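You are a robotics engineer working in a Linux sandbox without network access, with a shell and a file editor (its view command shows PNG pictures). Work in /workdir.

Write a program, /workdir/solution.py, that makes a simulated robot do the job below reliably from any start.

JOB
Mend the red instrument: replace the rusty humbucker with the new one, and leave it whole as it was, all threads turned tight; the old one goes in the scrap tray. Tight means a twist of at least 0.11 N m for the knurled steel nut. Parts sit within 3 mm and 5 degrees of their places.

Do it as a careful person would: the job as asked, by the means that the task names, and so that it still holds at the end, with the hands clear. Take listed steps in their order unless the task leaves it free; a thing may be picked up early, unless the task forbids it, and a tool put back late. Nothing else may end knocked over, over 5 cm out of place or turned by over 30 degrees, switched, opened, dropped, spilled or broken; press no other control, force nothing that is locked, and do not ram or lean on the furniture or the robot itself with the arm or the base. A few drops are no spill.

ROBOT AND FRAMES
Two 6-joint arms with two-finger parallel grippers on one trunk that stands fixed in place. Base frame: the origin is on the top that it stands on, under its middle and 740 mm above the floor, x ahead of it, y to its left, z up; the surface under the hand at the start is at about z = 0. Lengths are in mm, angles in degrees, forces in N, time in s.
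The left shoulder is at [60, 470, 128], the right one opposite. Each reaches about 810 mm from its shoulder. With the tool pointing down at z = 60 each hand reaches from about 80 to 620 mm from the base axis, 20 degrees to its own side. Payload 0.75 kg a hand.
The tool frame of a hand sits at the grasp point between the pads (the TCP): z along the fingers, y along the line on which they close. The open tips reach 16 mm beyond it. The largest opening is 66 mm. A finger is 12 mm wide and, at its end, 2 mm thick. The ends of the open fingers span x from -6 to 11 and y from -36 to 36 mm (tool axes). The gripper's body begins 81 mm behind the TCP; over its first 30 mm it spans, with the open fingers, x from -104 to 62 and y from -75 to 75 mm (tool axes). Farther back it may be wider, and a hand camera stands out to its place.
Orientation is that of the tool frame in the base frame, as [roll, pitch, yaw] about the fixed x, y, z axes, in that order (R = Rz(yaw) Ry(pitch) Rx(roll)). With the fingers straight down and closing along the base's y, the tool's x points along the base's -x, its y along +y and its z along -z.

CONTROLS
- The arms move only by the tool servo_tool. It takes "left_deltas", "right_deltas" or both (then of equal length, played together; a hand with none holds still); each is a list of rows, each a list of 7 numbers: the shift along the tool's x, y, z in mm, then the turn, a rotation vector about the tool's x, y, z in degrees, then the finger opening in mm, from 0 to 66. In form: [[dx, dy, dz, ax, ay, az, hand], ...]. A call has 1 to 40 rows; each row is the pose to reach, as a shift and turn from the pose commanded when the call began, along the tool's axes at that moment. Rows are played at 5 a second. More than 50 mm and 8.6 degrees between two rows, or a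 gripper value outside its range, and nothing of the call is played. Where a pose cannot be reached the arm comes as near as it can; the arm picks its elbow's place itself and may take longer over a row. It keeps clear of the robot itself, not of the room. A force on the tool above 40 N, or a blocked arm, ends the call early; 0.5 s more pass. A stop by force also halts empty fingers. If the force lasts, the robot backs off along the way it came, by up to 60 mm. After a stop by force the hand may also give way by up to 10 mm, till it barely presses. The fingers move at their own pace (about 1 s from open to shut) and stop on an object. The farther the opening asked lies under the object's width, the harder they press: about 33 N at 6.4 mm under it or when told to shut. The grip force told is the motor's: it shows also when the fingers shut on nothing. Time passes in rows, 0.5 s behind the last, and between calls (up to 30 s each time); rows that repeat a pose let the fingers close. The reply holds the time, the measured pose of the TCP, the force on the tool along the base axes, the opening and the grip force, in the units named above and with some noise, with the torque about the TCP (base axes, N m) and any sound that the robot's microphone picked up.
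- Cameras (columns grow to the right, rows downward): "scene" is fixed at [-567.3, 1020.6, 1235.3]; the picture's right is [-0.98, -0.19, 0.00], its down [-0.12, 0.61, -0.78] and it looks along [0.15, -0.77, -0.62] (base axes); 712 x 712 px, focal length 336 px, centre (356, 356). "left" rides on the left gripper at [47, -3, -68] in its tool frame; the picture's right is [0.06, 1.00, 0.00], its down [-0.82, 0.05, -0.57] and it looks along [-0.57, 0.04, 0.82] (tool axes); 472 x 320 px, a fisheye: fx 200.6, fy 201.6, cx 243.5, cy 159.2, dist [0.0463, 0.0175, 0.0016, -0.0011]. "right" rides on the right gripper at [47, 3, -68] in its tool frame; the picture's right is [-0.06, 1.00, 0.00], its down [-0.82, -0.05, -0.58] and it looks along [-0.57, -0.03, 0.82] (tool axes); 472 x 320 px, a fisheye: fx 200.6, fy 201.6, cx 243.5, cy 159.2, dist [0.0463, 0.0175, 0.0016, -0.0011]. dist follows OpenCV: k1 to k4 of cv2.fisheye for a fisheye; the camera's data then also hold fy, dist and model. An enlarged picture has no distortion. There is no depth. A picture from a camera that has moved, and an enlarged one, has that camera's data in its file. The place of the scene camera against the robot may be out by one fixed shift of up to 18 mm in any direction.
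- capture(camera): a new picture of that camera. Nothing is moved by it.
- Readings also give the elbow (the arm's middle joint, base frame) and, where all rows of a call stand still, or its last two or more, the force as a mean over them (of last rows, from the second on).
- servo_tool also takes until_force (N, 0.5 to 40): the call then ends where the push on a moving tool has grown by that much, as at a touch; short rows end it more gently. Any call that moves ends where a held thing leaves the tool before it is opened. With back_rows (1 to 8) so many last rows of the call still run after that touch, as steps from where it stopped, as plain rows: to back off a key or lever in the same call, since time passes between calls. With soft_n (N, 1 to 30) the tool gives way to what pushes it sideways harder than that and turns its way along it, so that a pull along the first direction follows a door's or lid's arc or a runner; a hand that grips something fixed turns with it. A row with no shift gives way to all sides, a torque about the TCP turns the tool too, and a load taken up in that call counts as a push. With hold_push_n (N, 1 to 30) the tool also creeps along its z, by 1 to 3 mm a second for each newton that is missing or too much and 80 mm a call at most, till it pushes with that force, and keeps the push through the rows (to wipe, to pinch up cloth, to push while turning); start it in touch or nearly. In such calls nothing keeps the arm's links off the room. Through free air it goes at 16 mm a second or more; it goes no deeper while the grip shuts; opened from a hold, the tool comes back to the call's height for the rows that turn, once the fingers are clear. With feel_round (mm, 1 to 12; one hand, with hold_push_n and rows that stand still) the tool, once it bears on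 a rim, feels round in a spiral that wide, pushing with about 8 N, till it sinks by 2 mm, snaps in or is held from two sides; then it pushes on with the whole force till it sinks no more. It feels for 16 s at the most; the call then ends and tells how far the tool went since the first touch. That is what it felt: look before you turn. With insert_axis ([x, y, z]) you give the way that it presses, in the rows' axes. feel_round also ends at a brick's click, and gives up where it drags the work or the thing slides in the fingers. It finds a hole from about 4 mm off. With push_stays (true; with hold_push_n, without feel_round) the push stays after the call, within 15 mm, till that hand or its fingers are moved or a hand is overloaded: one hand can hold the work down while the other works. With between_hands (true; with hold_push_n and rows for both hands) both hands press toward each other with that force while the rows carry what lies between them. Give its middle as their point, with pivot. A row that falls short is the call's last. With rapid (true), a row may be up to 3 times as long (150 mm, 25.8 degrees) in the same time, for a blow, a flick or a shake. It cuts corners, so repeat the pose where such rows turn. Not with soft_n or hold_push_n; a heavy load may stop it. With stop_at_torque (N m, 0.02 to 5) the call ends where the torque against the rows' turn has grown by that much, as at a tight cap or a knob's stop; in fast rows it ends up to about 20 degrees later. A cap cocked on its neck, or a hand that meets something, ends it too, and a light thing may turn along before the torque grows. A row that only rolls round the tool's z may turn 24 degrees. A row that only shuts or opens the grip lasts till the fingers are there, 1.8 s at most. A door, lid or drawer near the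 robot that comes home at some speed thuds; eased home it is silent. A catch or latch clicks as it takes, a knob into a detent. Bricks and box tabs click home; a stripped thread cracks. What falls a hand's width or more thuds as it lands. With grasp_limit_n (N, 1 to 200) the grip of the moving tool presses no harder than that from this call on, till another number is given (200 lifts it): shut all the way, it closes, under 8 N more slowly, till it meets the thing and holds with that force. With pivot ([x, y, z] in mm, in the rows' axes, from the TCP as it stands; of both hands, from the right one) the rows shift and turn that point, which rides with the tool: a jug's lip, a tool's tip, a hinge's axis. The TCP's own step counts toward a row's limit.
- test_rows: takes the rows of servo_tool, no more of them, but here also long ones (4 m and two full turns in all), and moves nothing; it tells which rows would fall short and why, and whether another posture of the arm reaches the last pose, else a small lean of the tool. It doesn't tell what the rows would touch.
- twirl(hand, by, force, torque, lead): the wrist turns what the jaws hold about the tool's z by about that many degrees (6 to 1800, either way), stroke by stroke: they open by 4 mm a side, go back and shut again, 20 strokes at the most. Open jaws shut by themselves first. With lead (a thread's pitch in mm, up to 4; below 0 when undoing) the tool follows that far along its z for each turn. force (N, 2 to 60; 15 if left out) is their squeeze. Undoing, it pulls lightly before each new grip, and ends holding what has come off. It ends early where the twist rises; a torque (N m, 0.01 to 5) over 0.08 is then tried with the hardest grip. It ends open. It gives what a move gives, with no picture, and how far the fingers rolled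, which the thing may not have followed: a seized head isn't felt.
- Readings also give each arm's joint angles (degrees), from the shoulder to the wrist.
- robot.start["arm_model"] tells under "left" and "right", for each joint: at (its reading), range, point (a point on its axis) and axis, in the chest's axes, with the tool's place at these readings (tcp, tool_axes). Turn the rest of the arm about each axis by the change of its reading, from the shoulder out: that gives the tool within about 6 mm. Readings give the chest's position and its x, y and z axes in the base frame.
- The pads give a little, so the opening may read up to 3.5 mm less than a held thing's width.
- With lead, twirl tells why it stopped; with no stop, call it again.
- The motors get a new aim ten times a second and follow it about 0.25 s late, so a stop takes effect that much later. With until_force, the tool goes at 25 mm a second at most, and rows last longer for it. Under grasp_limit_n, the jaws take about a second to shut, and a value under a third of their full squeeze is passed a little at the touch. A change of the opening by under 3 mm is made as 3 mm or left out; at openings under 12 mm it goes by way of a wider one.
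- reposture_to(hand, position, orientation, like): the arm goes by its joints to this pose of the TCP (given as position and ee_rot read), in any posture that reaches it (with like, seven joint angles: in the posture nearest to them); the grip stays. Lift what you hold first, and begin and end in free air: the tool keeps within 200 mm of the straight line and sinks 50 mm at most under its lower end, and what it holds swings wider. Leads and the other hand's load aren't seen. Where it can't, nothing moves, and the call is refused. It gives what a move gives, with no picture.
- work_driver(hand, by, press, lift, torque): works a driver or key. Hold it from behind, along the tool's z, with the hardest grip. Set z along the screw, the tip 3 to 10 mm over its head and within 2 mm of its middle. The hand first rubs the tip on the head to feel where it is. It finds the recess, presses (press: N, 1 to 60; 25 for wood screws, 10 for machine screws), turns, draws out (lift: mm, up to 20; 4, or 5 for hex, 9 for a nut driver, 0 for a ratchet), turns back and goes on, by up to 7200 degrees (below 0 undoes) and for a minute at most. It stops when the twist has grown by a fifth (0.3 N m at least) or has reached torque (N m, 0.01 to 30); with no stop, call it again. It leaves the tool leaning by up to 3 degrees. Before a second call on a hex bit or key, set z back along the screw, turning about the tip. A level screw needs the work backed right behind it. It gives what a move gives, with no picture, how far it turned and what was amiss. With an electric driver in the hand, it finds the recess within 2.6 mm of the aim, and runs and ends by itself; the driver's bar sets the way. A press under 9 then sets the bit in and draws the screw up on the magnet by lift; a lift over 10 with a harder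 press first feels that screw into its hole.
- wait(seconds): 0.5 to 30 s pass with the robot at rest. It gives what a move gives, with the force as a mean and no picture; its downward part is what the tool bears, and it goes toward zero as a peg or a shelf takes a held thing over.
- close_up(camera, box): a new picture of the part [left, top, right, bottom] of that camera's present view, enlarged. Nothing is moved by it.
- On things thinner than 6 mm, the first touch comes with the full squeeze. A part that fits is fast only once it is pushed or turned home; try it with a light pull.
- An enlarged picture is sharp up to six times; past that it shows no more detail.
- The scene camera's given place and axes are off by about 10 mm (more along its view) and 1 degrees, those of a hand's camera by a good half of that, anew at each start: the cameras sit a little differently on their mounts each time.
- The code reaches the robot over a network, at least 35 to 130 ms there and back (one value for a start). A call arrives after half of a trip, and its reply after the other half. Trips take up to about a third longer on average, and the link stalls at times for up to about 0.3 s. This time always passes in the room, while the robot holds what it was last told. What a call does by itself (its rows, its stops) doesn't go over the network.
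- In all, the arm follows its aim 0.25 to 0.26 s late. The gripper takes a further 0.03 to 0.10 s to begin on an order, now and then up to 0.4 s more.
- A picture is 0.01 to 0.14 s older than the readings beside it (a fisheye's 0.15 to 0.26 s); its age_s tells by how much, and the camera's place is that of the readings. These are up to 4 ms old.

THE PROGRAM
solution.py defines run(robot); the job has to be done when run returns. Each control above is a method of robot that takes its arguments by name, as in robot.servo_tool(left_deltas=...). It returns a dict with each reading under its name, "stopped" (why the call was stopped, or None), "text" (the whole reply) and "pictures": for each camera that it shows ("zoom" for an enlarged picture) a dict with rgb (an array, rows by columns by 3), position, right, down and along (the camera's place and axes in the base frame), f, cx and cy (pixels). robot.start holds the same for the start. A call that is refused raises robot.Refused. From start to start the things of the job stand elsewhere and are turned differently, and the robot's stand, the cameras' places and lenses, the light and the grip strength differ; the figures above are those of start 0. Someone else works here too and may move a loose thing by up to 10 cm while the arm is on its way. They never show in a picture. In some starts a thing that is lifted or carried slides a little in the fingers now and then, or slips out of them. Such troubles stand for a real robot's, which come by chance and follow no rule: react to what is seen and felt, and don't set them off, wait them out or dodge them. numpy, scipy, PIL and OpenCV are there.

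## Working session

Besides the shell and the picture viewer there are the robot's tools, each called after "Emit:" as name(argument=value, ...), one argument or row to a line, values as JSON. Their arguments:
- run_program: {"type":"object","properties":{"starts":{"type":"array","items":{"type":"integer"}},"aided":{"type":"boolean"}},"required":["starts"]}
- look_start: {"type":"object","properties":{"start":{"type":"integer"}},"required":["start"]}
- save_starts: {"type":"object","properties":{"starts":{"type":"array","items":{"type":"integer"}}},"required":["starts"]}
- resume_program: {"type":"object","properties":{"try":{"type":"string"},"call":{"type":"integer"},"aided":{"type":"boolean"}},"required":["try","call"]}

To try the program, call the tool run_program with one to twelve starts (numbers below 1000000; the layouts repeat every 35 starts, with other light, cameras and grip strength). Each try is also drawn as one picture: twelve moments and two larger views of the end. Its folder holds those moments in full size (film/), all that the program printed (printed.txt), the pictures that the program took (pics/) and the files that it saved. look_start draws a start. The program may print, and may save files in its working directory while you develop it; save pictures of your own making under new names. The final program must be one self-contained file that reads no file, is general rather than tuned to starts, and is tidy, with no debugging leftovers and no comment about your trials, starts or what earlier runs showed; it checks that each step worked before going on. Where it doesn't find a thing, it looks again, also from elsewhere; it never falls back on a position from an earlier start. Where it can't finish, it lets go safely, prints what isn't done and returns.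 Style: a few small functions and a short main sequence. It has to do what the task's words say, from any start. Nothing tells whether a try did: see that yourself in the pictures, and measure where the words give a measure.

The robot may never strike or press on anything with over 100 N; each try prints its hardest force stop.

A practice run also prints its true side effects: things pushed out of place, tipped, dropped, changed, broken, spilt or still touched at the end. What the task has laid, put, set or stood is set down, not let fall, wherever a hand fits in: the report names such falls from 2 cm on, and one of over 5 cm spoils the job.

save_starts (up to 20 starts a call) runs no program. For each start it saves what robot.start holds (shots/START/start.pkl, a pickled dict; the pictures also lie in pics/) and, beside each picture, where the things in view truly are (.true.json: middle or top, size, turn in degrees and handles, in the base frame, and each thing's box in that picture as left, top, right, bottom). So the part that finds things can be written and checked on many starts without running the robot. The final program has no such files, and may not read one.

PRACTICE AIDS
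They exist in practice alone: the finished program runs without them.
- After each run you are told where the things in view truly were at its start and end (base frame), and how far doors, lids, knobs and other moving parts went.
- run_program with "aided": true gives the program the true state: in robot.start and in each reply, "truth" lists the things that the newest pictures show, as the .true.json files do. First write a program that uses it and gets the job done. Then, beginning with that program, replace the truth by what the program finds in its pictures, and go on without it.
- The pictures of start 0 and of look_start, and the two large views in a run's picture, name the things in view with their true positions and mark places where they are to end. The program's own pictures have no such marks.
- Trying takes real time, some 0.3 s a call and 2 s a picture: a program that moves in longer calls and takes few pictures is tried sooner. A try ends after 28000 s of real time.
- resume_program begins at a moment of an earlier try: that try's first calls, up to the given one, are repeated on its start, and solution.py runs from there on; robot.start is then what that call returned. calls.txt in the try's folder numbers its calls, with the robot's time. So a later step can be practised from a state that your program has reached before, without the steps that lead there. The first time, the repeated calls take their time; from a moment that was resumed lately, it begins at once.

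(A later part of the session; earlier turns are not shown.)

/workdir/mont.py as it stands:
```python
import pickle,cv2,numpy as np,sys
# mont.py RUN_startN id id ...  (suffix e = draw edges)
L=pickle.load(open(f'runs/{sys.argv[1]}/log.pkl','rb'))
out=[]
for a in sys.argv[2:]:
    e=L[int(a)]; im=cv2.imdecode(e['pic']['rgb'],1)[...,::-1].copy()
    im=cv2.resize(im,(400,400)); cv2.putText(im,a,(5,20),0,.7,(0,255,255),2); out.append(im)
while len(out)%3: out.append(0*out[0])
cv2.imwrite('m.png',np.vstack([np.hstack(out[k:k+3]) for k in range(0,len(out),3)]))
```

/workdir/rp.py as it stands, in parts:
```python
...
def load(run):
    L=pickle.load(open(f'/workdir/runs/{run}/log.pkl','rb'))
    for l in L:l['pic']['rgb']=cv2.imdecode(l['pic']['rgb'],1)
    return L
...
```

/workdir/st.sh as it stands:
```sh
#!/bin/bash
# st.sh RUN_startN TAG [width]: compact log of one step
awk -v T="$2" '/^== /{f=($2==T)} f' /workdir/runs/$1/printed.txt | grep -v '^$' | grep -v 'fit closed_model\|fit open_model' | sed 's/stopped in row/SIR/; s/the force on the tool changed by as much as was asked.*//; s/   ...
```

```bash
cd /workdir && rm -f m.png; python3 mont.py 088_start216 92 106 157; ./st.sh 088_start215 undo0 200 | grep -v '^ > fix\|^ l home_in' | awk '/DROPPED/{f=1} f' | sed -n '7,24p'; echo; ./st.sh 088_start206 undo1 200 | grep -v '^ > fix\|^ l home_in' | awk '/DROPPED/{f=1} f' | sed -n '7,18p'; python3 - <<'E'
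import pickle,numpy as np
np.set_printoptions(precision=1,suppress=True,linewidth=200)
M=pickle.load(open('runs/088_start212/moves.pkl','rb'))
for k,m in enumerate(M):
    if 'stopped' in m['text'] and 'as much as was asked' not in m['text']:
        for n in M[k-3:k+2]: print(k,n['tag'],n['by'],n['read'][:3,3],n['F'],n['text'][:200])
E
```

```text
 > search nut [276.7 67.5 56.3 2.2 1.6] mid [277. 67. 60.] true [([277.0, 65.0, 61.0], -60.0, 0, [57.0, 65.0])]
 l travel [276.4 67.6 116. ] miss [-0.4 -0.7 1.5] [-0.5 -0.4 -0.1] gap 27.9 c219 
 l travel [276.4 67.6 88. ] miss [ 1.1 -0.8 1.7] [-0.3 -0.1 -0.1] gap 27.9 c222 
 l feel [276.4 67.6 72. ] miss [-0.2 -0.9 1.3] [-0.4 -0.1 -0. ] gap 27.9 c225 
 l grip at [275.7 67.7 71.4] j6 61.3 F [-0.6, 1.9, -1.4] Tz 0.0 gap 27.9 c227 
 l roll at [276.3 67.7 71.6] j6 -164.6 F [0.1, 0.3, 0.3] Tz 0.02 gap 27.9 c228 
 l grip at [275.8 67.3 71.5] j6 -164.8 F [-0.8, 0.9, 1.8] Tz 0.0 gap 16.4 c229 
Trying again: the left hand met something on its way
 l grip at [292.9 77.9 71.6] j6 -13.8 F [-0.1, 2.8, -0.5] Tz 0.05 gap 10.8 c232 
 l release [292.8 77.5 111.6] miss [ 0.2 -0.1 3.1] [-0.3 0. -0. ] gap 11.1 c233 
 l rise [292.6 77.6 136. ] miss [0.1 0.1 2.7] [-0. -0. 0.1] gap 11.1 c234 
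 l travel [292.5 77.5 133.3] miss [-0.3 0.2 -0.8] [ 0. -0. 0.] gap 66.0 c235 
  (best ev #[67]:4.5 #[68]:4.1)
 > search nut [276.7 67.2 56.8 4.2 1.1] mid [277. 67. 61.] true [([277.0, 65.0, 61.0], -139.0, 0, [57.0, 65.0])]
 l travel [276.4 67.6 136. ] miss [-0.9 1.1 2.4] [-0.1 0.1 0.2] gap 27.9 c240 
 l travel [276.4 67.6 116. ] miss [ 0.4 -0.6 0.6] [ 0. -0.1 0.1] gap 27.9 c241 
 l travel [276.4 67.6 88. ] miss [0.2 0.6 0.3] [-0.2 -0.2 0.1] gap 27.9 c244 
 l feel [276.4 67.6 72. ] miss [-0.2 -0.8 0.3] [-0.2 0. -0.2] gap 27.9 c247 

 l travel [269.1 -35.8 116. ] miss [ 1.8 -1.2 5.3] [-0.7 -0.6 -0.1] gap 28.5 c349 
 l travel [269.1 -35.8 88. ] miss [ 1.3 -1.6 3.7] [-0.6 -0.3 0.2] gap 28.5 c352 
 l feel [269.1 -35.8 72. ] miss [ 0. -0. -5.] [ 0.3 -0.1 -0.3] gap 28.5 c355 
 l grip at [268.4 -34.2 71.1] j6 64.5 F [-2.2, 6.3, -1.1] Tz 0.0 gap 28.5 c357 
 l roll at [268.3 -34.6 71.1] j6 -164.5 F [2.4, -4.3, 1.1] Tz -0.01 gap 28.5 c358 
 l grip at [268.8 -35.7 72.2] j6 -164.6 F [0.7, -1.4, -0.7] Tz -0.01 gap 16.0 c362 
 l roll at [268.4 -32.1 73.1] j6 164.6 F [-2.0, 5.0, 3.1] Tz -0.05 gap 16.0 c363 
 l grip at [268.5 -32.7 72.4] j6 164.7 F [-0.4, -0.1, 0.0] Tz 0.0 gap 28.0 c364 
 l roll at [268.9 -37.2 73.6] j6 -164.4 F [1.6, -4.6, 0.6] Tz 0.06 gap 28.0 c370 
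 l grip at [269. -35.8 72. ] j6 -164.3 F [-1.6, 2.9, 0.2] Tz 0.01 gap 16.0 c376 
 l roll at [268.7 -36.3 72.5] j6 164.6 F [2.6, -4.4, 1.8] Tz -0.01 gap 16.0 c377 
 l grip at [268.9 -36.5 72.3] j6 164.8 F [1.4, -1.5, 0.8] Tz -0.01 gap 28.0 c378 
```

View /workdir/m.png

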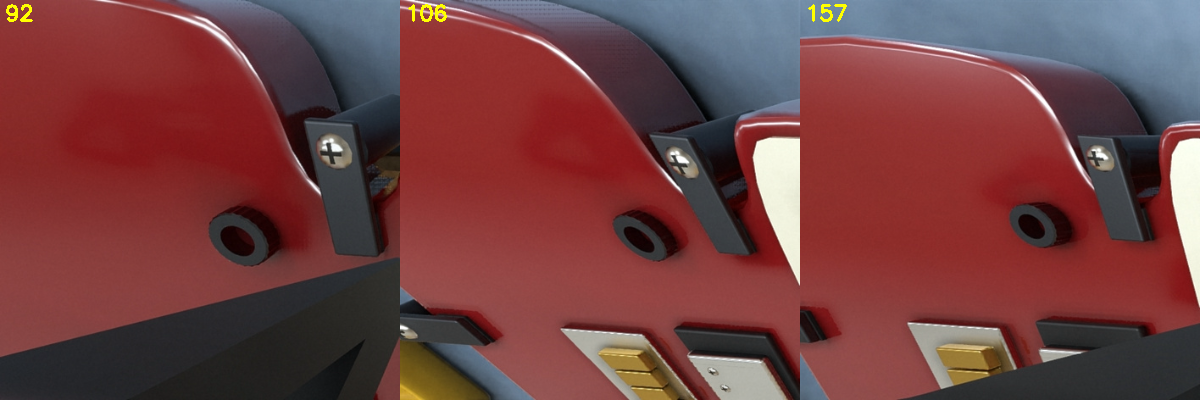

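```bash
cd /workdir && ls && wc -l dev/*.py
```

```text
__pycache__
b1.py
b2.py
b3.py
b4.py
b5.py
ba1.pkl
ba2.pkl
ba3.pkl
bf.py
build.sh
dev
dev_043b
dev_046
dev_049
dev_050
dev_052
dev_055
dev_061
dev_066
dev_069
dev_072
dev_083
dev_085
dl.sh
drops.sh
e1.py
ed.py
f1.pkl
f1.py
f1init.pkl
final.sh
fitlib.py
fs.py
geo.py
j1.py
j2.py
j3.py
k1.py
k2.py
k3.py
k4.py
l2.py
lay.py
lm.py
m.png
m2.png
mock.py
mont.py
o.py
p1.pkl
p1.py
p2.pkl
p2.py
p2m.py
p3.pkl
p3.py
p4.pkl
p4.py
p5.py
p6.py
p7.py
p8.pkl
p8.py
pfit.py
pics
pl.py
pm.py
pr.sh
q1.py
q10.py
q11.py
q12.py
q13.py
q14.py
q15.py
q16.py
q17.py
q17_knob.pkl
q17_new.pkl
q17_nut.pkl
q18.py
q19.py
q2.py
q20.py
q21.py
q21_knob.pkl
q21_new.pkl
q21_nut.pkl
q21_rusty.pkl
q22.py
q23.py
q24.py
q25.py
q26.py
q27.py
q28.py
q29.py
q3.py
q30.py
q31.py
q32.py
q33.py
q34.py
q35.pkl
q35.py
q36.py
q37.py
q4.py
q5.py
q6.py
q7.py
q8.py
q9.py
r1.pkl
r1.py
res.py
rings.pkl
rp.py
runs
s1.py
sh.py
shots
sm.sh
solution.py
solution_085.py
st.sh
start0
t5.py
tdrop.py
tdrop2.py
tdrop3.py
top.py
tr.py
troll.py
u1.pkl
u1.py
unused.py
v1.py
   384 dev/a_geo.py
   358 dev/b_hand.py
   247 dev/b_hand_old.py
   210 dev/c_model.py
    26 dev/c_model_old.py
   150 dev/d_find.py
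   666 dev/e_job.py
    40 dev/t1.py
    59 dev/t10.py
   115 dev/t11.py
    27 dev/t12.py
    39 dev/t2.py
    77 dev/t3.py
   115 dev/t4.py
   153 dev/t5.py
    13 dev/t6.py
    34 dev/t7.py
    44 dev/t8.py
    42 dev/t9.py
    65 dev/x0.py
   146 dev/z_debug.py
  3010 total
```

```bash
cd /workdir && cat dev/c_model.py
```

```text
# ---------------------------------------------------------------- shapes of the instrument and its parts
# The instrument's frame has its origin on the bench under the humbucker, x toward
# the thumb rest and y toward the neck pocket. A loose part's origin is under its middle.

BODY_TOP, PLATE_TOP, BUSH_TOP, KNOB_SEAT, SHAFT_TOP = 50.0, 52.0, 61.0, 62.0, 73.2
PLATE = at_height([
    (94.0, -25.0), (94.9, -21.0), (94.4, -9.2), (91.9, 12.4), (89.5, 24.1), (87.2, 27.5), (80.0, 31.0),
    (66.7, 34.9), (55.1, 37.3), (45.3, 37.9), (-13.9, 38.1), (-37.5, 40.2), (-44.5, 44.1), (-52.8, 60.0),
    (-60.9, 86.4), (-66.9, 101.0), (-71.1, 105.1), (-80.9, 105.5), (-96.4, 102.8), (-107.6, 99.2),
    (-111.8, 95.2), (-117.2, 80.4), (-122.8, 59.4), (-126.3, 44.0), (-127.4, 34.3), (-127.4, 14.5),
    (-126.6, -15.0), (-125.6, -30.8), (-124.0, -36.5), (-119.5, -40.4), (-110.2, -43.7), (-100.4, -45.4),
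    (-88.6, -45.8), (15.9, -46.2), (55.4, -45.6), (67.1, -44.5), (78.2, -40.0), (88.9, -31.2)], PLATE_TOP)
BODY = at_height([
    (-75, 139), (-104, 122), (-122, 94), (-131, 38), (-130, -44), (-145, -94), (-150, -150), (-144, -186),
    (-122, -230), (-102, -244), (54, -244), (100, -220), (131, -190), (138, -130), (130, -14), (120, 14),
    (96, 34), (14, 50), (9, 99), (-31, 108)], BODY_TOP)
POSTS = np.array([(-89.0, 78.0), (-96.0, 28.0), (-100.0, -20.0)])
SHAFTS = [circle((*post, SHAFT_TOP), 5, 8)[0] for post in POSTS]
FITTINGS = [rectangle(*sides, 66, trim=0)[0] for sides in (
    (-43, -23, -274, -228), (-127, -85, -77, -57), (85, 132, -112, -92),         # clamps
    (-40, 40, -178, -138), (-44, 44, -120, -74))]                                # bridge and its pickup
TRAY_WALLS = [apply(spin(z=turn), box((62, 65), (-65, 65), (30,))[[0, 2, 3, 1]]) for turn in (0, 90, 180, 270)]
CAVITY = rectangle(-43.35, 43.35, -19.6, 19.4, BODY_TOP)
PICKUP_SEAT = shift(z=36)
PICKUP_RIM = rectangle(-34.8, 34.8, -18.8, 18.8, trim=5)
POLE_PITCH = 10.19
POLES = [circle((POLE_PITCH * (k - 2.5), y, 26.64), 2.56, 12) for k in range(6) for y in (-9.19, 9.19)]
POLES = [np.concatenate(part) for part in zip(*POLES)]
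PICKUP_CASE = box((-35, 35), (-19, 19), (0, 26))
ROUNDED_CASE = np.concatenate([circle(corner, 4, 16)[0] for corner in box((-31, 31), (-15, 15), (0, 26))])
EARS = [box((35 * end, 43 * end), (-6.3, 6.3), (0, 12)) for end in (-1, 1)]
PICKUP_HULL = np.concatenate([PICKUP_CASE, *EARS])
NUT_HULL = lathed([(8.22, 0), (8.56, 0.34), (8.56, 7.66), (8.22, 8)])
KNOB_HULL = lathed([(10.35, 0), (10.13, 14.5), (8, 15.9), (5.5, 17), (3, 17.7)])
NUT_KNURL = lathed([(8.5, z) for z in (2, 4, 6)], 40)
KNOB_KNURL = lathed([(10.15, z) for z in (2, 5, 8, 11)], 60)
PLATE_RIM = polyline(PLATE, 2.0)
WINDOW = rectangle(-36.1, 36.1, -20.05, 20.05, PLATE_TOP, trim=4)
REST_FOOT = rectangle(61.3, 71, -29, 24, PLATE_TOP, trim=4)


def plate_edges(eye):
    """The plate's rim, where the thumb rest does not hide it, and the foot of the thumb rest."""
    return [(*in_sight(PLATE_RIM, eye, box((59, 73), (-30, 25), (52, 67))), cream_tone),
            (*facing(REST_FOOT, eye), shade_tone)]


def plate_model(eye, view):
    return plate_edges(eye) + [(*circle((*post, PLATE_TOP), 5.23, 24), shade_tone) for post in POSTS]


def body_model(eye, view):
    """Bridge pickup, bridge and neck pocket."""
    return [(*rectangle(-34.1, 34.5, -115.4, -78.2, 60.3), silver_tone),
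            (*rectangle(-39.9, 39.6, -177.5, -138.2, 53.3), silver_tone),
            (*polyline(at_height([(-30.1, 100), (-30.1, 46.6), (10, 46.6)], BODY_TOP), 2, False, 2), on_red_tone)]


def posts_model(eye, view):
    return [(*circle((*POSTS[2], BUSH_TOP), 2.95, 16), shade_tone),
            *[(*circle((*post, SHAFT_TOP), 2, 16), any_tone) for post in POSTS[:2]]]


def closed_model(eye, view):
    return body_model(eye, view) + plate_edges(eye) + [(*facing(WINDOW, eye), shade_tone)]


def open_model(eye, view):
    return body_model(eye, view) + posts_model(eye, view) + [(*CAVITY, any_tone)]


def pickup_model(eye, pole_tone, colour):
    """The poles and the far rim, or, where these are turned away, the outlines of the case and its brass ears."""
    if unit(eye - (0, 0, 26))[2] < 0.25:
        case = in_sight(silhouette(ROUNDED_CASE, eye, 2.2), eye, EARS[int(eye[0] > 0)])
        axis = 1 + abs(eye[1:]).argmax()
        faces = [ear[(ear - ear.mean(0))[:, axis] * eye[axis] > 0] for ear in EARS]
        return [(*case, lambda inside, _: colour(inside)),
                *[(*in_sight(silhouette(face, eye), eye, PICKUP_CASE), brass_tone) for face in faces]]
    X, along = prism(PICKUP_RIM, 0, 25.9, eye)
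    return [(*POLES, pole_tone), (X[X[:, 2] > 0], along[X[:, 2] > 0], any_tone)]


def new_model(eye, view):
    return pickup_model(eye, light_tone, blackish)


def rusty_model(eye, view):
    return pickup_model(eye, shade_tone, brownish)


def nut_model(eye, view):
    """The outline, the bore and the near rim; from the side, where the steel shines, also the knurl."""
    face, sight = (0, 0, 8 * (eye[2] > 4)), unit(eye - (0, 0, 4))
    sideways = abs(sight[2]) < 0.6
    knurl = NUT_KNURL[(NUT_KNURL[:, :2] @ sight[:2] > 5.5) & sideways]
    return [(*silhouette(NUT_HULL, eye), steel_tone if sideways else dark_steel_tone),
            (knurl, 0 * knurl + (0, 0, 1), steel_tone),
            (*circle(face, 5.0, 36 * (abs(unit(eye - face)[2]) > 0.2)), any_tone),
            (*facing(circle(face, 8.22, 48), eye), any_tone)]


def knob_model(eye, view):
    """The outline and the near rim; from the side also the knurl, and from below the bore."""
    sight = unit(eye - (0, 0, 9))
    rims = [rim for rim, shown in (((10.13, 14.5), sight[2] > -0.3), ((10.3, 12.4), abs(sight[2]) < 0.6),
                                   ((10.35, 0), sight[2] < -0.15)) if shown]
    knurl = KNOB_KNURL[(KNOB_KNURL[:, :2] @ sight[:2] > 7) & (abs(sight[2]) < 0.5)]
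    return [(*silhouette(KNOB_HULL, eye), any_tone), (knurl, 0 * knurl + (0, 0, 1), any_tone),
            (*circle((0, 0, 0), 3.5, 36 * (sight[2] < -0.25)), any_tone),
            *[(*facing(circle((0, 0, z), radius, 60), eye), any_tone) for radius, z in rims]]


def tray_model(eye, view):
    X, along = prism(rectangle(-65, 65, -65, 65, spacing=3, trim=12), 0, 30, eye)
    return [(X, along, yellow_tone)]


@dataclass(eq=False)
class Part:
    """A loose part: how it looks, how it is held, and where it was seen last."""
    name: str
    model: object                   # its edges, for fitting
    hull: np.ndarray                # points that enclose it
    likeness: object                # how much each place of a map looks like it
    turns: tuple                    # the turns about the upright that leave it looking the same
    tilts: tuple = ()               # how it may lie after a fall: (tilt, so many ways round)
    width: float = 0.0              # the opening that reads when it is held
    grasp: np.ndarray = None        # the tool's pose on it
    slide: float = 0.0              # how far along it the fingers may also take it
    other_grasps: tuple = ()        # for when it has fallen over
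    share: float = 0.6              # so much of its outline must be seen
    slack: float = 4.5              # so far above its seat it may seem to be when it is in
    seat: np.ndarray = None         # its place on the instrument
    pose: np.ndarray = None
    leads: tuple = ()               # the poses that earlier searches took it to have

    @property
    def round(self):
        return len(self.turns) > 4

    @property
    def top(self):
        return self.hull[:, 2].max()

    @property
    def middle(self):
        return (self.hull.min(0) + self.hull.max(0)) / 2

    @property
    def footprint(self):
        points = self.hull[:, :2].astype(np.float32)
        return cv2.convexHull(points)[:, 0] if np.ptp(self.hull[:, 2]) else points

    def span(self, grasp):
        """The opening that reads when it is held by this grasp."""
        return self.top - 0.6 if self.other_grasps and abs(grasp[2, 1]) > 0.7 else self.width

    def laid(self, M, place):
        """Its pose, turned as M is, with its middle over the place and its lowest point at that height."""
        low = np.r_[apply(M, self.middle)[:2], apply(M, self.hull)[:, 2].min()]
        return shift(*(place - low)) @ M

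    def settled(self, M):
        """Its pose once it has tipped from M onto the nearest face."""
        tilt = swing(M[:3, 2], (0, 0, 1))
        place = np.r_[apply(M, self.middle)[:2], apply(M, self.hull)[:, 2].min()]
        return self.laid(spin(*unit(tilt) * wrap(norm(tilt), 90)) @ M, place)

    def turned_over(self, M):
        """Its pose with the two ends of its widest part swapped."""
        radii = norm(self.hull[:, :2], axis=1)
        return M @ shift(z=self.hull[radii > 0.9 * radii.max(), 2].max()) @ spin(x=180)

    def distance(self, A, B):
        """How far apart two of its poses lie on the map."""
        return norm((apply(A, self.middle) - apply(B, self.middle))[:2])

    def fit(self, view, M, sigma, reach):
        """Its match near M in a view; a row of poles may have been matched one off."""
        best = fit([view], self.model, M, apply(M, self.middle), sigma, reach)
        for x in (POLE_PITCH, -POLE_PITCH) if self.slide else ():
            while 0.4 < best.share < 0.9:
                M = best.pose @ shift(x=x)
                other = fit([view], self.model, M, apply(M, self.middle), (1, 1, 2, 2, 2, 1), 12)
                if other.share < best.share + 0.03:
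                    break
                best = other
        return best

    def outline(self):
        """The outline of its top, as it lies."""
        points = apply(self.pose, self.hull)
        return at_height(cv2.convexHull(points[:, :2].astype(np.float32))[:, 0], points[:, 2].max())


ANY_TURN = tuple(range(-180, 180, 30))
NEW = Part("new humbucker", new_model, PICKUP_HULL, black_spot, (0, 180), ((25, 8), (90, 4), (180, 1)),
           37.4, down((0, 0, 17.5 + TIP)), 24,
           [shift(z=13) @ spin(x=roll) @ down((0, 0, depth + TIP)) for roll, depth in ((90, 8), (179, 2))])
RUSTY = replace(NEW, name="rusty humbucker", model=rusty_model, likeness=brownish)
NUT = Part("nut", nut_model, NUT_HULL, small_spot, ANY_TURN, ((25, 8), (90, 16)),
           16.0, down((0, 0, 2 + TIP)), share=0.5, slack=2.2)
KNOB = Part("knob", knob_model, KNOB_HULL, small_spot, ANY_TURN, ((25, 8), (90, 24), (180, 1)),
            20.0, down((0, 0, 4 + TIP)))
TRAY = Part("scrap tray", tray_model, box((-65, 65), (-65, 65), (0, 30)), yellowish, (0, 90, 180, 270))
THUMB_REST = shift(65.5, 4, 56.5) @ spin(x=-30) @ down((0, 0, TIP), -90)
COVER = Part("scratch plate", plate_model, PLATE, creamy, (0,), ((12, 8),), 11.2, THUMB_REST)
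```

```bash
cd /workdir && cat dev/a_geo.py
```

```text
"""Replace the rusty humbucker of the red guitar body with the new one.

The arms' readings are off by millimetres and degrees, so every fine step is
aimed by fitting known outlines (fingers, plate, body, parts) to hand-camera
pictures. Poses are 4x4 matrices; lengths are mm and angles degrees.
"""
from contextlib import suppress
from dataclasses import dataclass, replace
from itertools import product
from typing import NamedTuple

import cv2
import numpy as np
from numpy.linalg import inv, norm
from scipy.ndimage import gaussian_filter1d
from scipy.spatial.transform import Rotation


class Failed(Exception):
    """A step that could not be completed."""


class Lost(Failed):
    """A loose part is not where it should be, or has left the fingers."""


class Blocked(Failed):
    """A hand has met something on its way."""


# ---------------------------------------------------------------- geometry

def pose(R=np.eye(3), p=(0, 0, 0)):
    M = np.eye(4)
    M[:3, :3], M[:3, 3] = R, p
    return M


def shift(x=0.0, y=0.0, z=0.0):
    return pose(p=(x, y, z))


def spin(x=0.0, y=0.0, z=0.0):
    return pose(Rotation.from_rotvec((x, y, z), degrees=True).as_matrix())


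def rotvec(M):
    return Rotation.from_matrix(M[:3, :3]).as_rotvec(degrees=True)


def apply(M, X):
    return np.asarray(X, float) @ M[:3, :3].T + M[:3, 3]


def unit(v):
    return v / (norm(v, axis=-1, keepdims=True) + 1e-12)


def nudge(x, pivot):
    """The motion that turns by x[3:] about pivot and then shifts by x[:3]."""
    return shift(*(pivot + x[:3])) @ spin(*x[3:]) @ shift(*-pivot)


def offset(A, B):
    """Shift and turn, along the common frame's axes, that lead from pose A to pose B."""
    return np.r_[B[:3, 3] - A[:3, 3], rotvec(B @ inv(A))]


def moved(A, x):
    return nudge(np.asarray(x, float), A[:3, 3]) @ A


def heading(M):
    return np.degrees(np.arctan2(M[1, 1], M[0, 1])) - 90


def swing(a, b):
    """The least turn that takes direction a to direction b, as a rotation vector."""
    axis = np.cross(a, b)
    return unit(axis + 1e-6 * np.cross(a, (1, 0, 0))) * np.degrees(np.arctan2(norm(axis), np.dot(a, b)))


def slant(M):
    """How far a pose is from standing upright, lying on its side or lying upside down."""
    return abs(wrap(norm(swing(M[:3, 2], (0, 0, 1))), 90))


def wrap(angle, period=360):
    return (angle + period / 2) % period - period / 2


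def ramp(v, zero, one):
    return np.clip((v - zero) / (one - zero), 0, 1)


def down(point, yaw=0.0):
    """Tool pose with the fingers straight down; at yaw 0 the camera looks along +x."""
    return shift(*point) @ spin(z=yaw) @ spin(y=180)


# ---------------------------------------------------------------- fitting outlines to pictures

def camera_pose(pic):
    axes = np.c_[pic["right"], pic["down"], pic["along"]]
    return pose(Rotation.from_matrix(axes).as_matrix(), pic["position"])


def pixels(lens, v):
    """Where points, given in the camera's frame, lie in its picture."""
    if "dist" not in lens:
        return v[..., :2] / np.maximum(v[..., 2:], 1) * lens["f"] + (lens["cx"], lens["cy"])
    angle = np.arctan2(norm(v[..., :2], axis=-1), v[..., 2])[..., None]
    bent = angle * np.polyval([*lens["dist"][::-1], 1], angle ** 2)
    return unit(v[..., :2]) * bent * (lens["f"], lens["fy"]) + (lens["cx"], lens["cy"])


class View:
    """A picture with the pose of its camera and a mask of what the hand hides."""

    def __init__(self, pic, camera):
        self.lens, self.camera = pic, camera
        self.rgb = pic["rgb"].astype(np.float32)
        self.hidden = np.zeros(self.rgb.shape[:2], np.uint8)

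    def project(self, X):
        return pixels(self.lens, apply(inv(self.camera), X))

    def hide(self, X, margin=4):
        hull = cv2.convexHull(self.project(X).clip(-9999, 9999).astype(np.int32))
        cv2.fillConvexPoly(self.hidden, hull, 1)
        cv2.polylines(self.hidden, [hull], True, 1, 2 * margin)

    def shows(self, X):
        uv = self.project(X)
        inside = ((uv > 3) & (uv < np.array(self.hidden.shape[::-1]) - 4)).all(-1)
        inside &= apply(inv(self.camera), X)[..., 2] > 20
        u, v = np.moveaxis(np.where(inside[..., None], uv, 0).astype(int), -1, 0)
        return inside & (self.hidden[v, u] == 0)

    def colours(self, X):
        """Colours at a 2-D array of points; black where they are not shown."""
        rgb = cv2.remap(self.rgb, self.project(X).astype(np.float32), None, cv2.INTER_LINEAR)
        return rgb * self.shows(X)[..., None]


def colour_steps(rgb, uv, normal, reach, tone):
    """Offsets and weights of the four likeliest edges along each normal."""
    step = 0.5 if reach < 10 else 1.0
    s = np.arange(-reach - 4, reach + 4.01, step)
    line = (uv[:, None] + normal[:, None] * s[:, None]).astype(np.float32)
    side = (normal[:, None, ::-1] * (1, -1)).astype(np.float32)
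    profile = sum(cv2.remap(rgb, line + k * side, None, cv2.INTER_LINEAR, borderMode=cv2.BORDER_REPLICATE)
                  for k in (-1, 0, 1)) / 3
    slope = norm(gaussian_filter1d(profile, 0.8 / step, axis=1, order=1), axis=2) / step
    m = int(3 / step)
    a, b, c = slope[:, m - 1:-m - 1], slope[:, m:-m], slope[:, m + 1:1 - m]
    weight = ((b > a) & (b >= c)) * ramp(b, 2, 8) * tone(profile[:, :-2 * m], profile[:, 2 * m:])
    place = s[m:-m] + step * np.clip(0.5 * (a - c) / np.minimum(a - 2 * b + c, -1e-6), -0.5, 0.5)
    best = np.argsort(-weight * (1 + b / 200), 1)[:, :4]
    return np.take_along_axis(place, best, 1), np.take_along_axis(weight, best, 1)


def measure(views, model, M, pivot, reach):
    """Edges near the model's outline, and how they move with the model's pose."""
    found = [(np.zeros((0, 6)), np.zeros((0, 4)), np.zeros((0, 4)))]
    for view in views:
        for X, along, tone in model(apply(inv(M), view.camera[:3, 3]), view):
            X, along = apply(M, X), along @ M[:3, :3].T
            shown = view.shows(X)
            if not shown.any():
                continue
            X, along = X[shown], along[shown]
            v, uv = apply(inv(view.camera), X), view.project(X)
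            normal = unit(view.project(X + 0.05 * along) - uv)[:, ::-1] * (-1, 1)
            g = np.c_[normal, -(normal * v[:, :2]).sum(1) / v[:, 2]] * view.lens["f"] / v[:, 2:]
            g = g @ view.camera[:3, :3].T
            found.append((np.c_[g, np.radians(np.cross(X - pivot, g))],
                          *colour_steps(view.rgb, uv, normal, reach, tone)))
    return [np.concatenate(part) for part in zip(*found)]


class Match(NamedTuple):
    """A fitted pose, the share of the visible outline that lies on edges, and that outline's points."""
    pose: np.ndarray
    share: float = 0.0
    count: int = 0

    @property
    def evidence(self):
        """How far it stands out from a match by chance."""
        return (self.share - 0.45) * np.sqrt(self.count)


def fit(views, model, M, pivot, sigma, reach, least=30):
    """Adjust the model's pose M until its outline lies on the pictures' edges.

    model(eye, view) lists edges as (points, directions, tone), with the inside
    on their left; sigma is the doubt about M (shift, turn about pivot) and reach
    the first search range in pixels.
    """
    pivot, total = np.asarray(pivot, float), np.zeros(6)
    prior = np.diag(1 / np.square(sigma))
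    rng = np.random.default_rng(0)
    for reach in [r for r in (80, 50, 25, 12, 5) if r <= reach] + [2]:
        J, place, weight = measure(views, model, nudge(total, pivot) @ M, pivot + total[:3], reach)
        if len(J) < least:
            return Match(M)
        spread = inv(prior + J.T @ J / len(J) / (reach / 4) ** 2)
        x = rng.multivariate_normal(np.zeros(6), spread, 40 if reach > 2 else 1)
        x[0] = 0
        for width in np.geomspace(reach / 4, max(reach / 10, 0.4), 10):
            miss = place - (x @ J.T)[..., None]
            share = weight * np.exp(-0.5 * (miss / width) ** 2)
            support = share.sum(2) + 0.05
            share /= support[..., None] * (3 * width) ** 2
            pull = (share * miss).sum(2) @ J - (total + x) @ prior
            x += np.linalg.solve((J.T * share.sum(2)[:, None]) @ J + prior, pull[..., None])[..., 0]
        best = np.argmax(np.log(support).sum(1) / 9 - 0.5 * ((total + x) ** 2 @ prior).sum(1))
        total += x[best]
    close = abs(miss[best]) < np.maximum(1.2, 0.2 * norm(J[:, :3], axis=1, keepdims=True))
    return Match(nudge(total, pivot) @ M, (close & (weight > 0.2)).any(1).mean(), len(J))


def polyline(P, spacing, closed=True, trim=0.0):
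    """Sample points and directions along a line through the points P."""
    P = np.asarray(P, float)
    X, along = [], []
    for a, b in zip(P, np.roll(P, -1, 0) if closed else P[1:]):
        d, length = unit(b - a), norm(b - a) - 2 * trim
        n = max(round(length / spacing), 1)
        X += [a + d * (trim + length * (k + 0.5) / n) for k in range(n)]
        along += [d] * n
    return np.array(X), np.array(along)


def at_height(P, z):
    return np.c_[P, np.full(len(P), z)]


def circle(centre, radius, n=36):
    a = np.linspace(0, 2 * np.pi, n, endpoint=False)
    return centre + radius * np.c_[np.cos(a), np.sin(a), 0 * a], np.c_[-np.sin(a), np.cos(a), 0 * a]


def around(M, radius):
    """Eight poses in a level ring round the pose M."""
    return [shift(*step) @ M for step in circle(0, radius, 8)[0]]


def rectangle(x0, x1, y0, y1, z=0.0, spacing=2.0, trim=2.0):
    return polyline(at_height([(x0, y0), (x1, y0), (x1, y1), (x0, y1)], z), spacing, trim=trim)


def prism(rim, low, high, eye):
    """The silhouette of an upright prism as it is seen from above."""
    X, along = rim
    return np.c_[X[:, :2], np.where(np.cross(along, eye - X)[:, 2] < 0, low, high)], along


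def facing(rim, eye):
    """The sides of an outline that face the eye."""
    X, along = rim
    keep = np.cross(along, unit(eye - X))[:, 2] < -0.1
    return X[keep], along[keep]


def in_sight(line, eye, corners):
    """The part of a line that a box does not hide from the eye."""
    X, along = line
    t = (np.array([corners.min(0), corners.max(0)])[:, None] - X) / (eye - X + 1e-9)
    keep = np.maximum(t.min(0).max(1), 0) > t.max(0).min(1)
    return X[keep], along[keep]


def silhouette(points, eye, spacing=1.1):
    """The outline of a convex body as the eye sees it."""
    rays = points - eye
    ahead = unit(rays.mean(0))
    right = unit(np.cross(ahead, (0.1, 0.2, 1)))
    flat = rays @ np.c_[right, np.cross(right, ahead)] * norm(rays.mean(0)) / (rays @ ahead)[:, None]
    ring = cv2.convexHull(flat.astype(np.float32), returnPoints=False)[:, 0]
    ring = np.r_[ring, ring[0]]
    run = np.cumsum(norm(np.diff(flat[ring], axis=0, prepend=flat[ring[:1]]), axis=1))
    steps = np.interp(np.arange(spacing / 2, run[-1], spacing), run, range(len(ring)))
    a, b = points[ring[steps.astype(int)]], points[ring[steps.astype(int) + 1]]
    return a + (b - a) * (steps % 1)[:, None], unit(b - a)


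def lathed(profile, n=48):
    """Points on a body of revolution with this profile of (radius, height)."""
    return np.concatenate([circle((0, 0, z), radius, n)[0] for radius, z in profile])


def box(x, y, z):
    return np.array([(a, b, c) for a in x for b in y for c in z], float)


# Tones: how well the colours inside and outside of an edge suit it.

def dark_tone(a, b):
    return ramp(a.max(-1), 95, 65) * ramp(b.max(-1) - a.max(-1), 8, 30)


def creamy(c):
    r, g, b = np.moveaxis(c + 1, -1, 0)
    return ramp(g / r, 0.8, 0.88) * ramp(g, 60, 90) * ramp(g / b, 0.9, 0.96)


def reddish(c):
    return ramp(c[..., 0] / (c[..., 1:].max(-1) + 8), 1.25, 1.7)


def yellowish(c):
    r, g, b = np.moveaxis(c + 1, -1, 0)
    return ramp(b / g, 0.62, 0.45) * ramp(g / r, 0.55, 0.65)


def brownish(c):
    r, g, b = np.moveaxis(cv2.blur(c, (3, 3)) + 1, -1, 0)
    return ramp(abs(r / g - 1.55), 0.5, 0.38) * ramp(abs(g / b - 1.4), 0.38, 0.28) * ramp(g, 170, 140)


def blackish(c):
    return ramp(c.max(-1), 140, 110) * ramp(c.max(-1) / (c.min(-1) + 5), 1.7, 1.4)


def greyish(c):
    return ramp(c[..., 0] / (c[..., 1:].min(-1) + 8), 1.5, 1.2)


def oddness(rgb, reach):
    """How much each colour of a map differs from nearly all those so many cells away, unless it is the body's red."""
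    tone = np.log(cv2.blur(rgb, (3, 3)) + 20)
    steps = circle(0, reach, 16)[0][:, :2].round().astype(int)
    gaps = np.sort([norm(tone - np.roll(tone, step, (0, 1)), axis=-1) for step in steps], 0)
    return ramp(gaps[1], 0.05, 0.33) * ramp(rgb[..., 0] / (rgb[..., 1:].max(-1) + 8), 2.1, 1.7)


def small_spot(rgb):
    return oddness(rgb, 13)


def black_spot(rgb):
    return oddness(rgb, 30) * blackish(rgb)


def yellow_tone(a, b):
    return ramp(yellowish(a) - yellowish(b), 0.1, 0.5)


def brass_tone(a, b):
    return yellowish(a) * ramp(a[..., 0] - b[..., 0], 5, 25)


def cream_tone(a, b):
    return creamy(a) * (0.3 + 0.7 * ramp(a[..., 1] - b[..., 1], 10, 40))


def silver_tone(a, b):
    return light_tone(a, b) * ramp(a[..., 1] / (a[..., 0] + 1), 0.8, 0.9)


def steel_tone(a, b):
    return greyish(a)


def dark_steel_tone(a, b):
    return greyish(a) * shade_tone(a, b)


def on_red_tone(a, b):
    return np.maximum(ramp(reddish(b) - reddish(a), 0.2, 0.6), 0.5 * ramp(b.min(-1) - a.max(-1), 20, 60))


def light_tone(a, b):
    return ramp(a[..., 1] - b[..., 1], 8, 30)


def shade_tone(a, b):
    return light_tone(b, a)


def any_tone(a, b):
    return np.ones(a.shape[:-1])
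```

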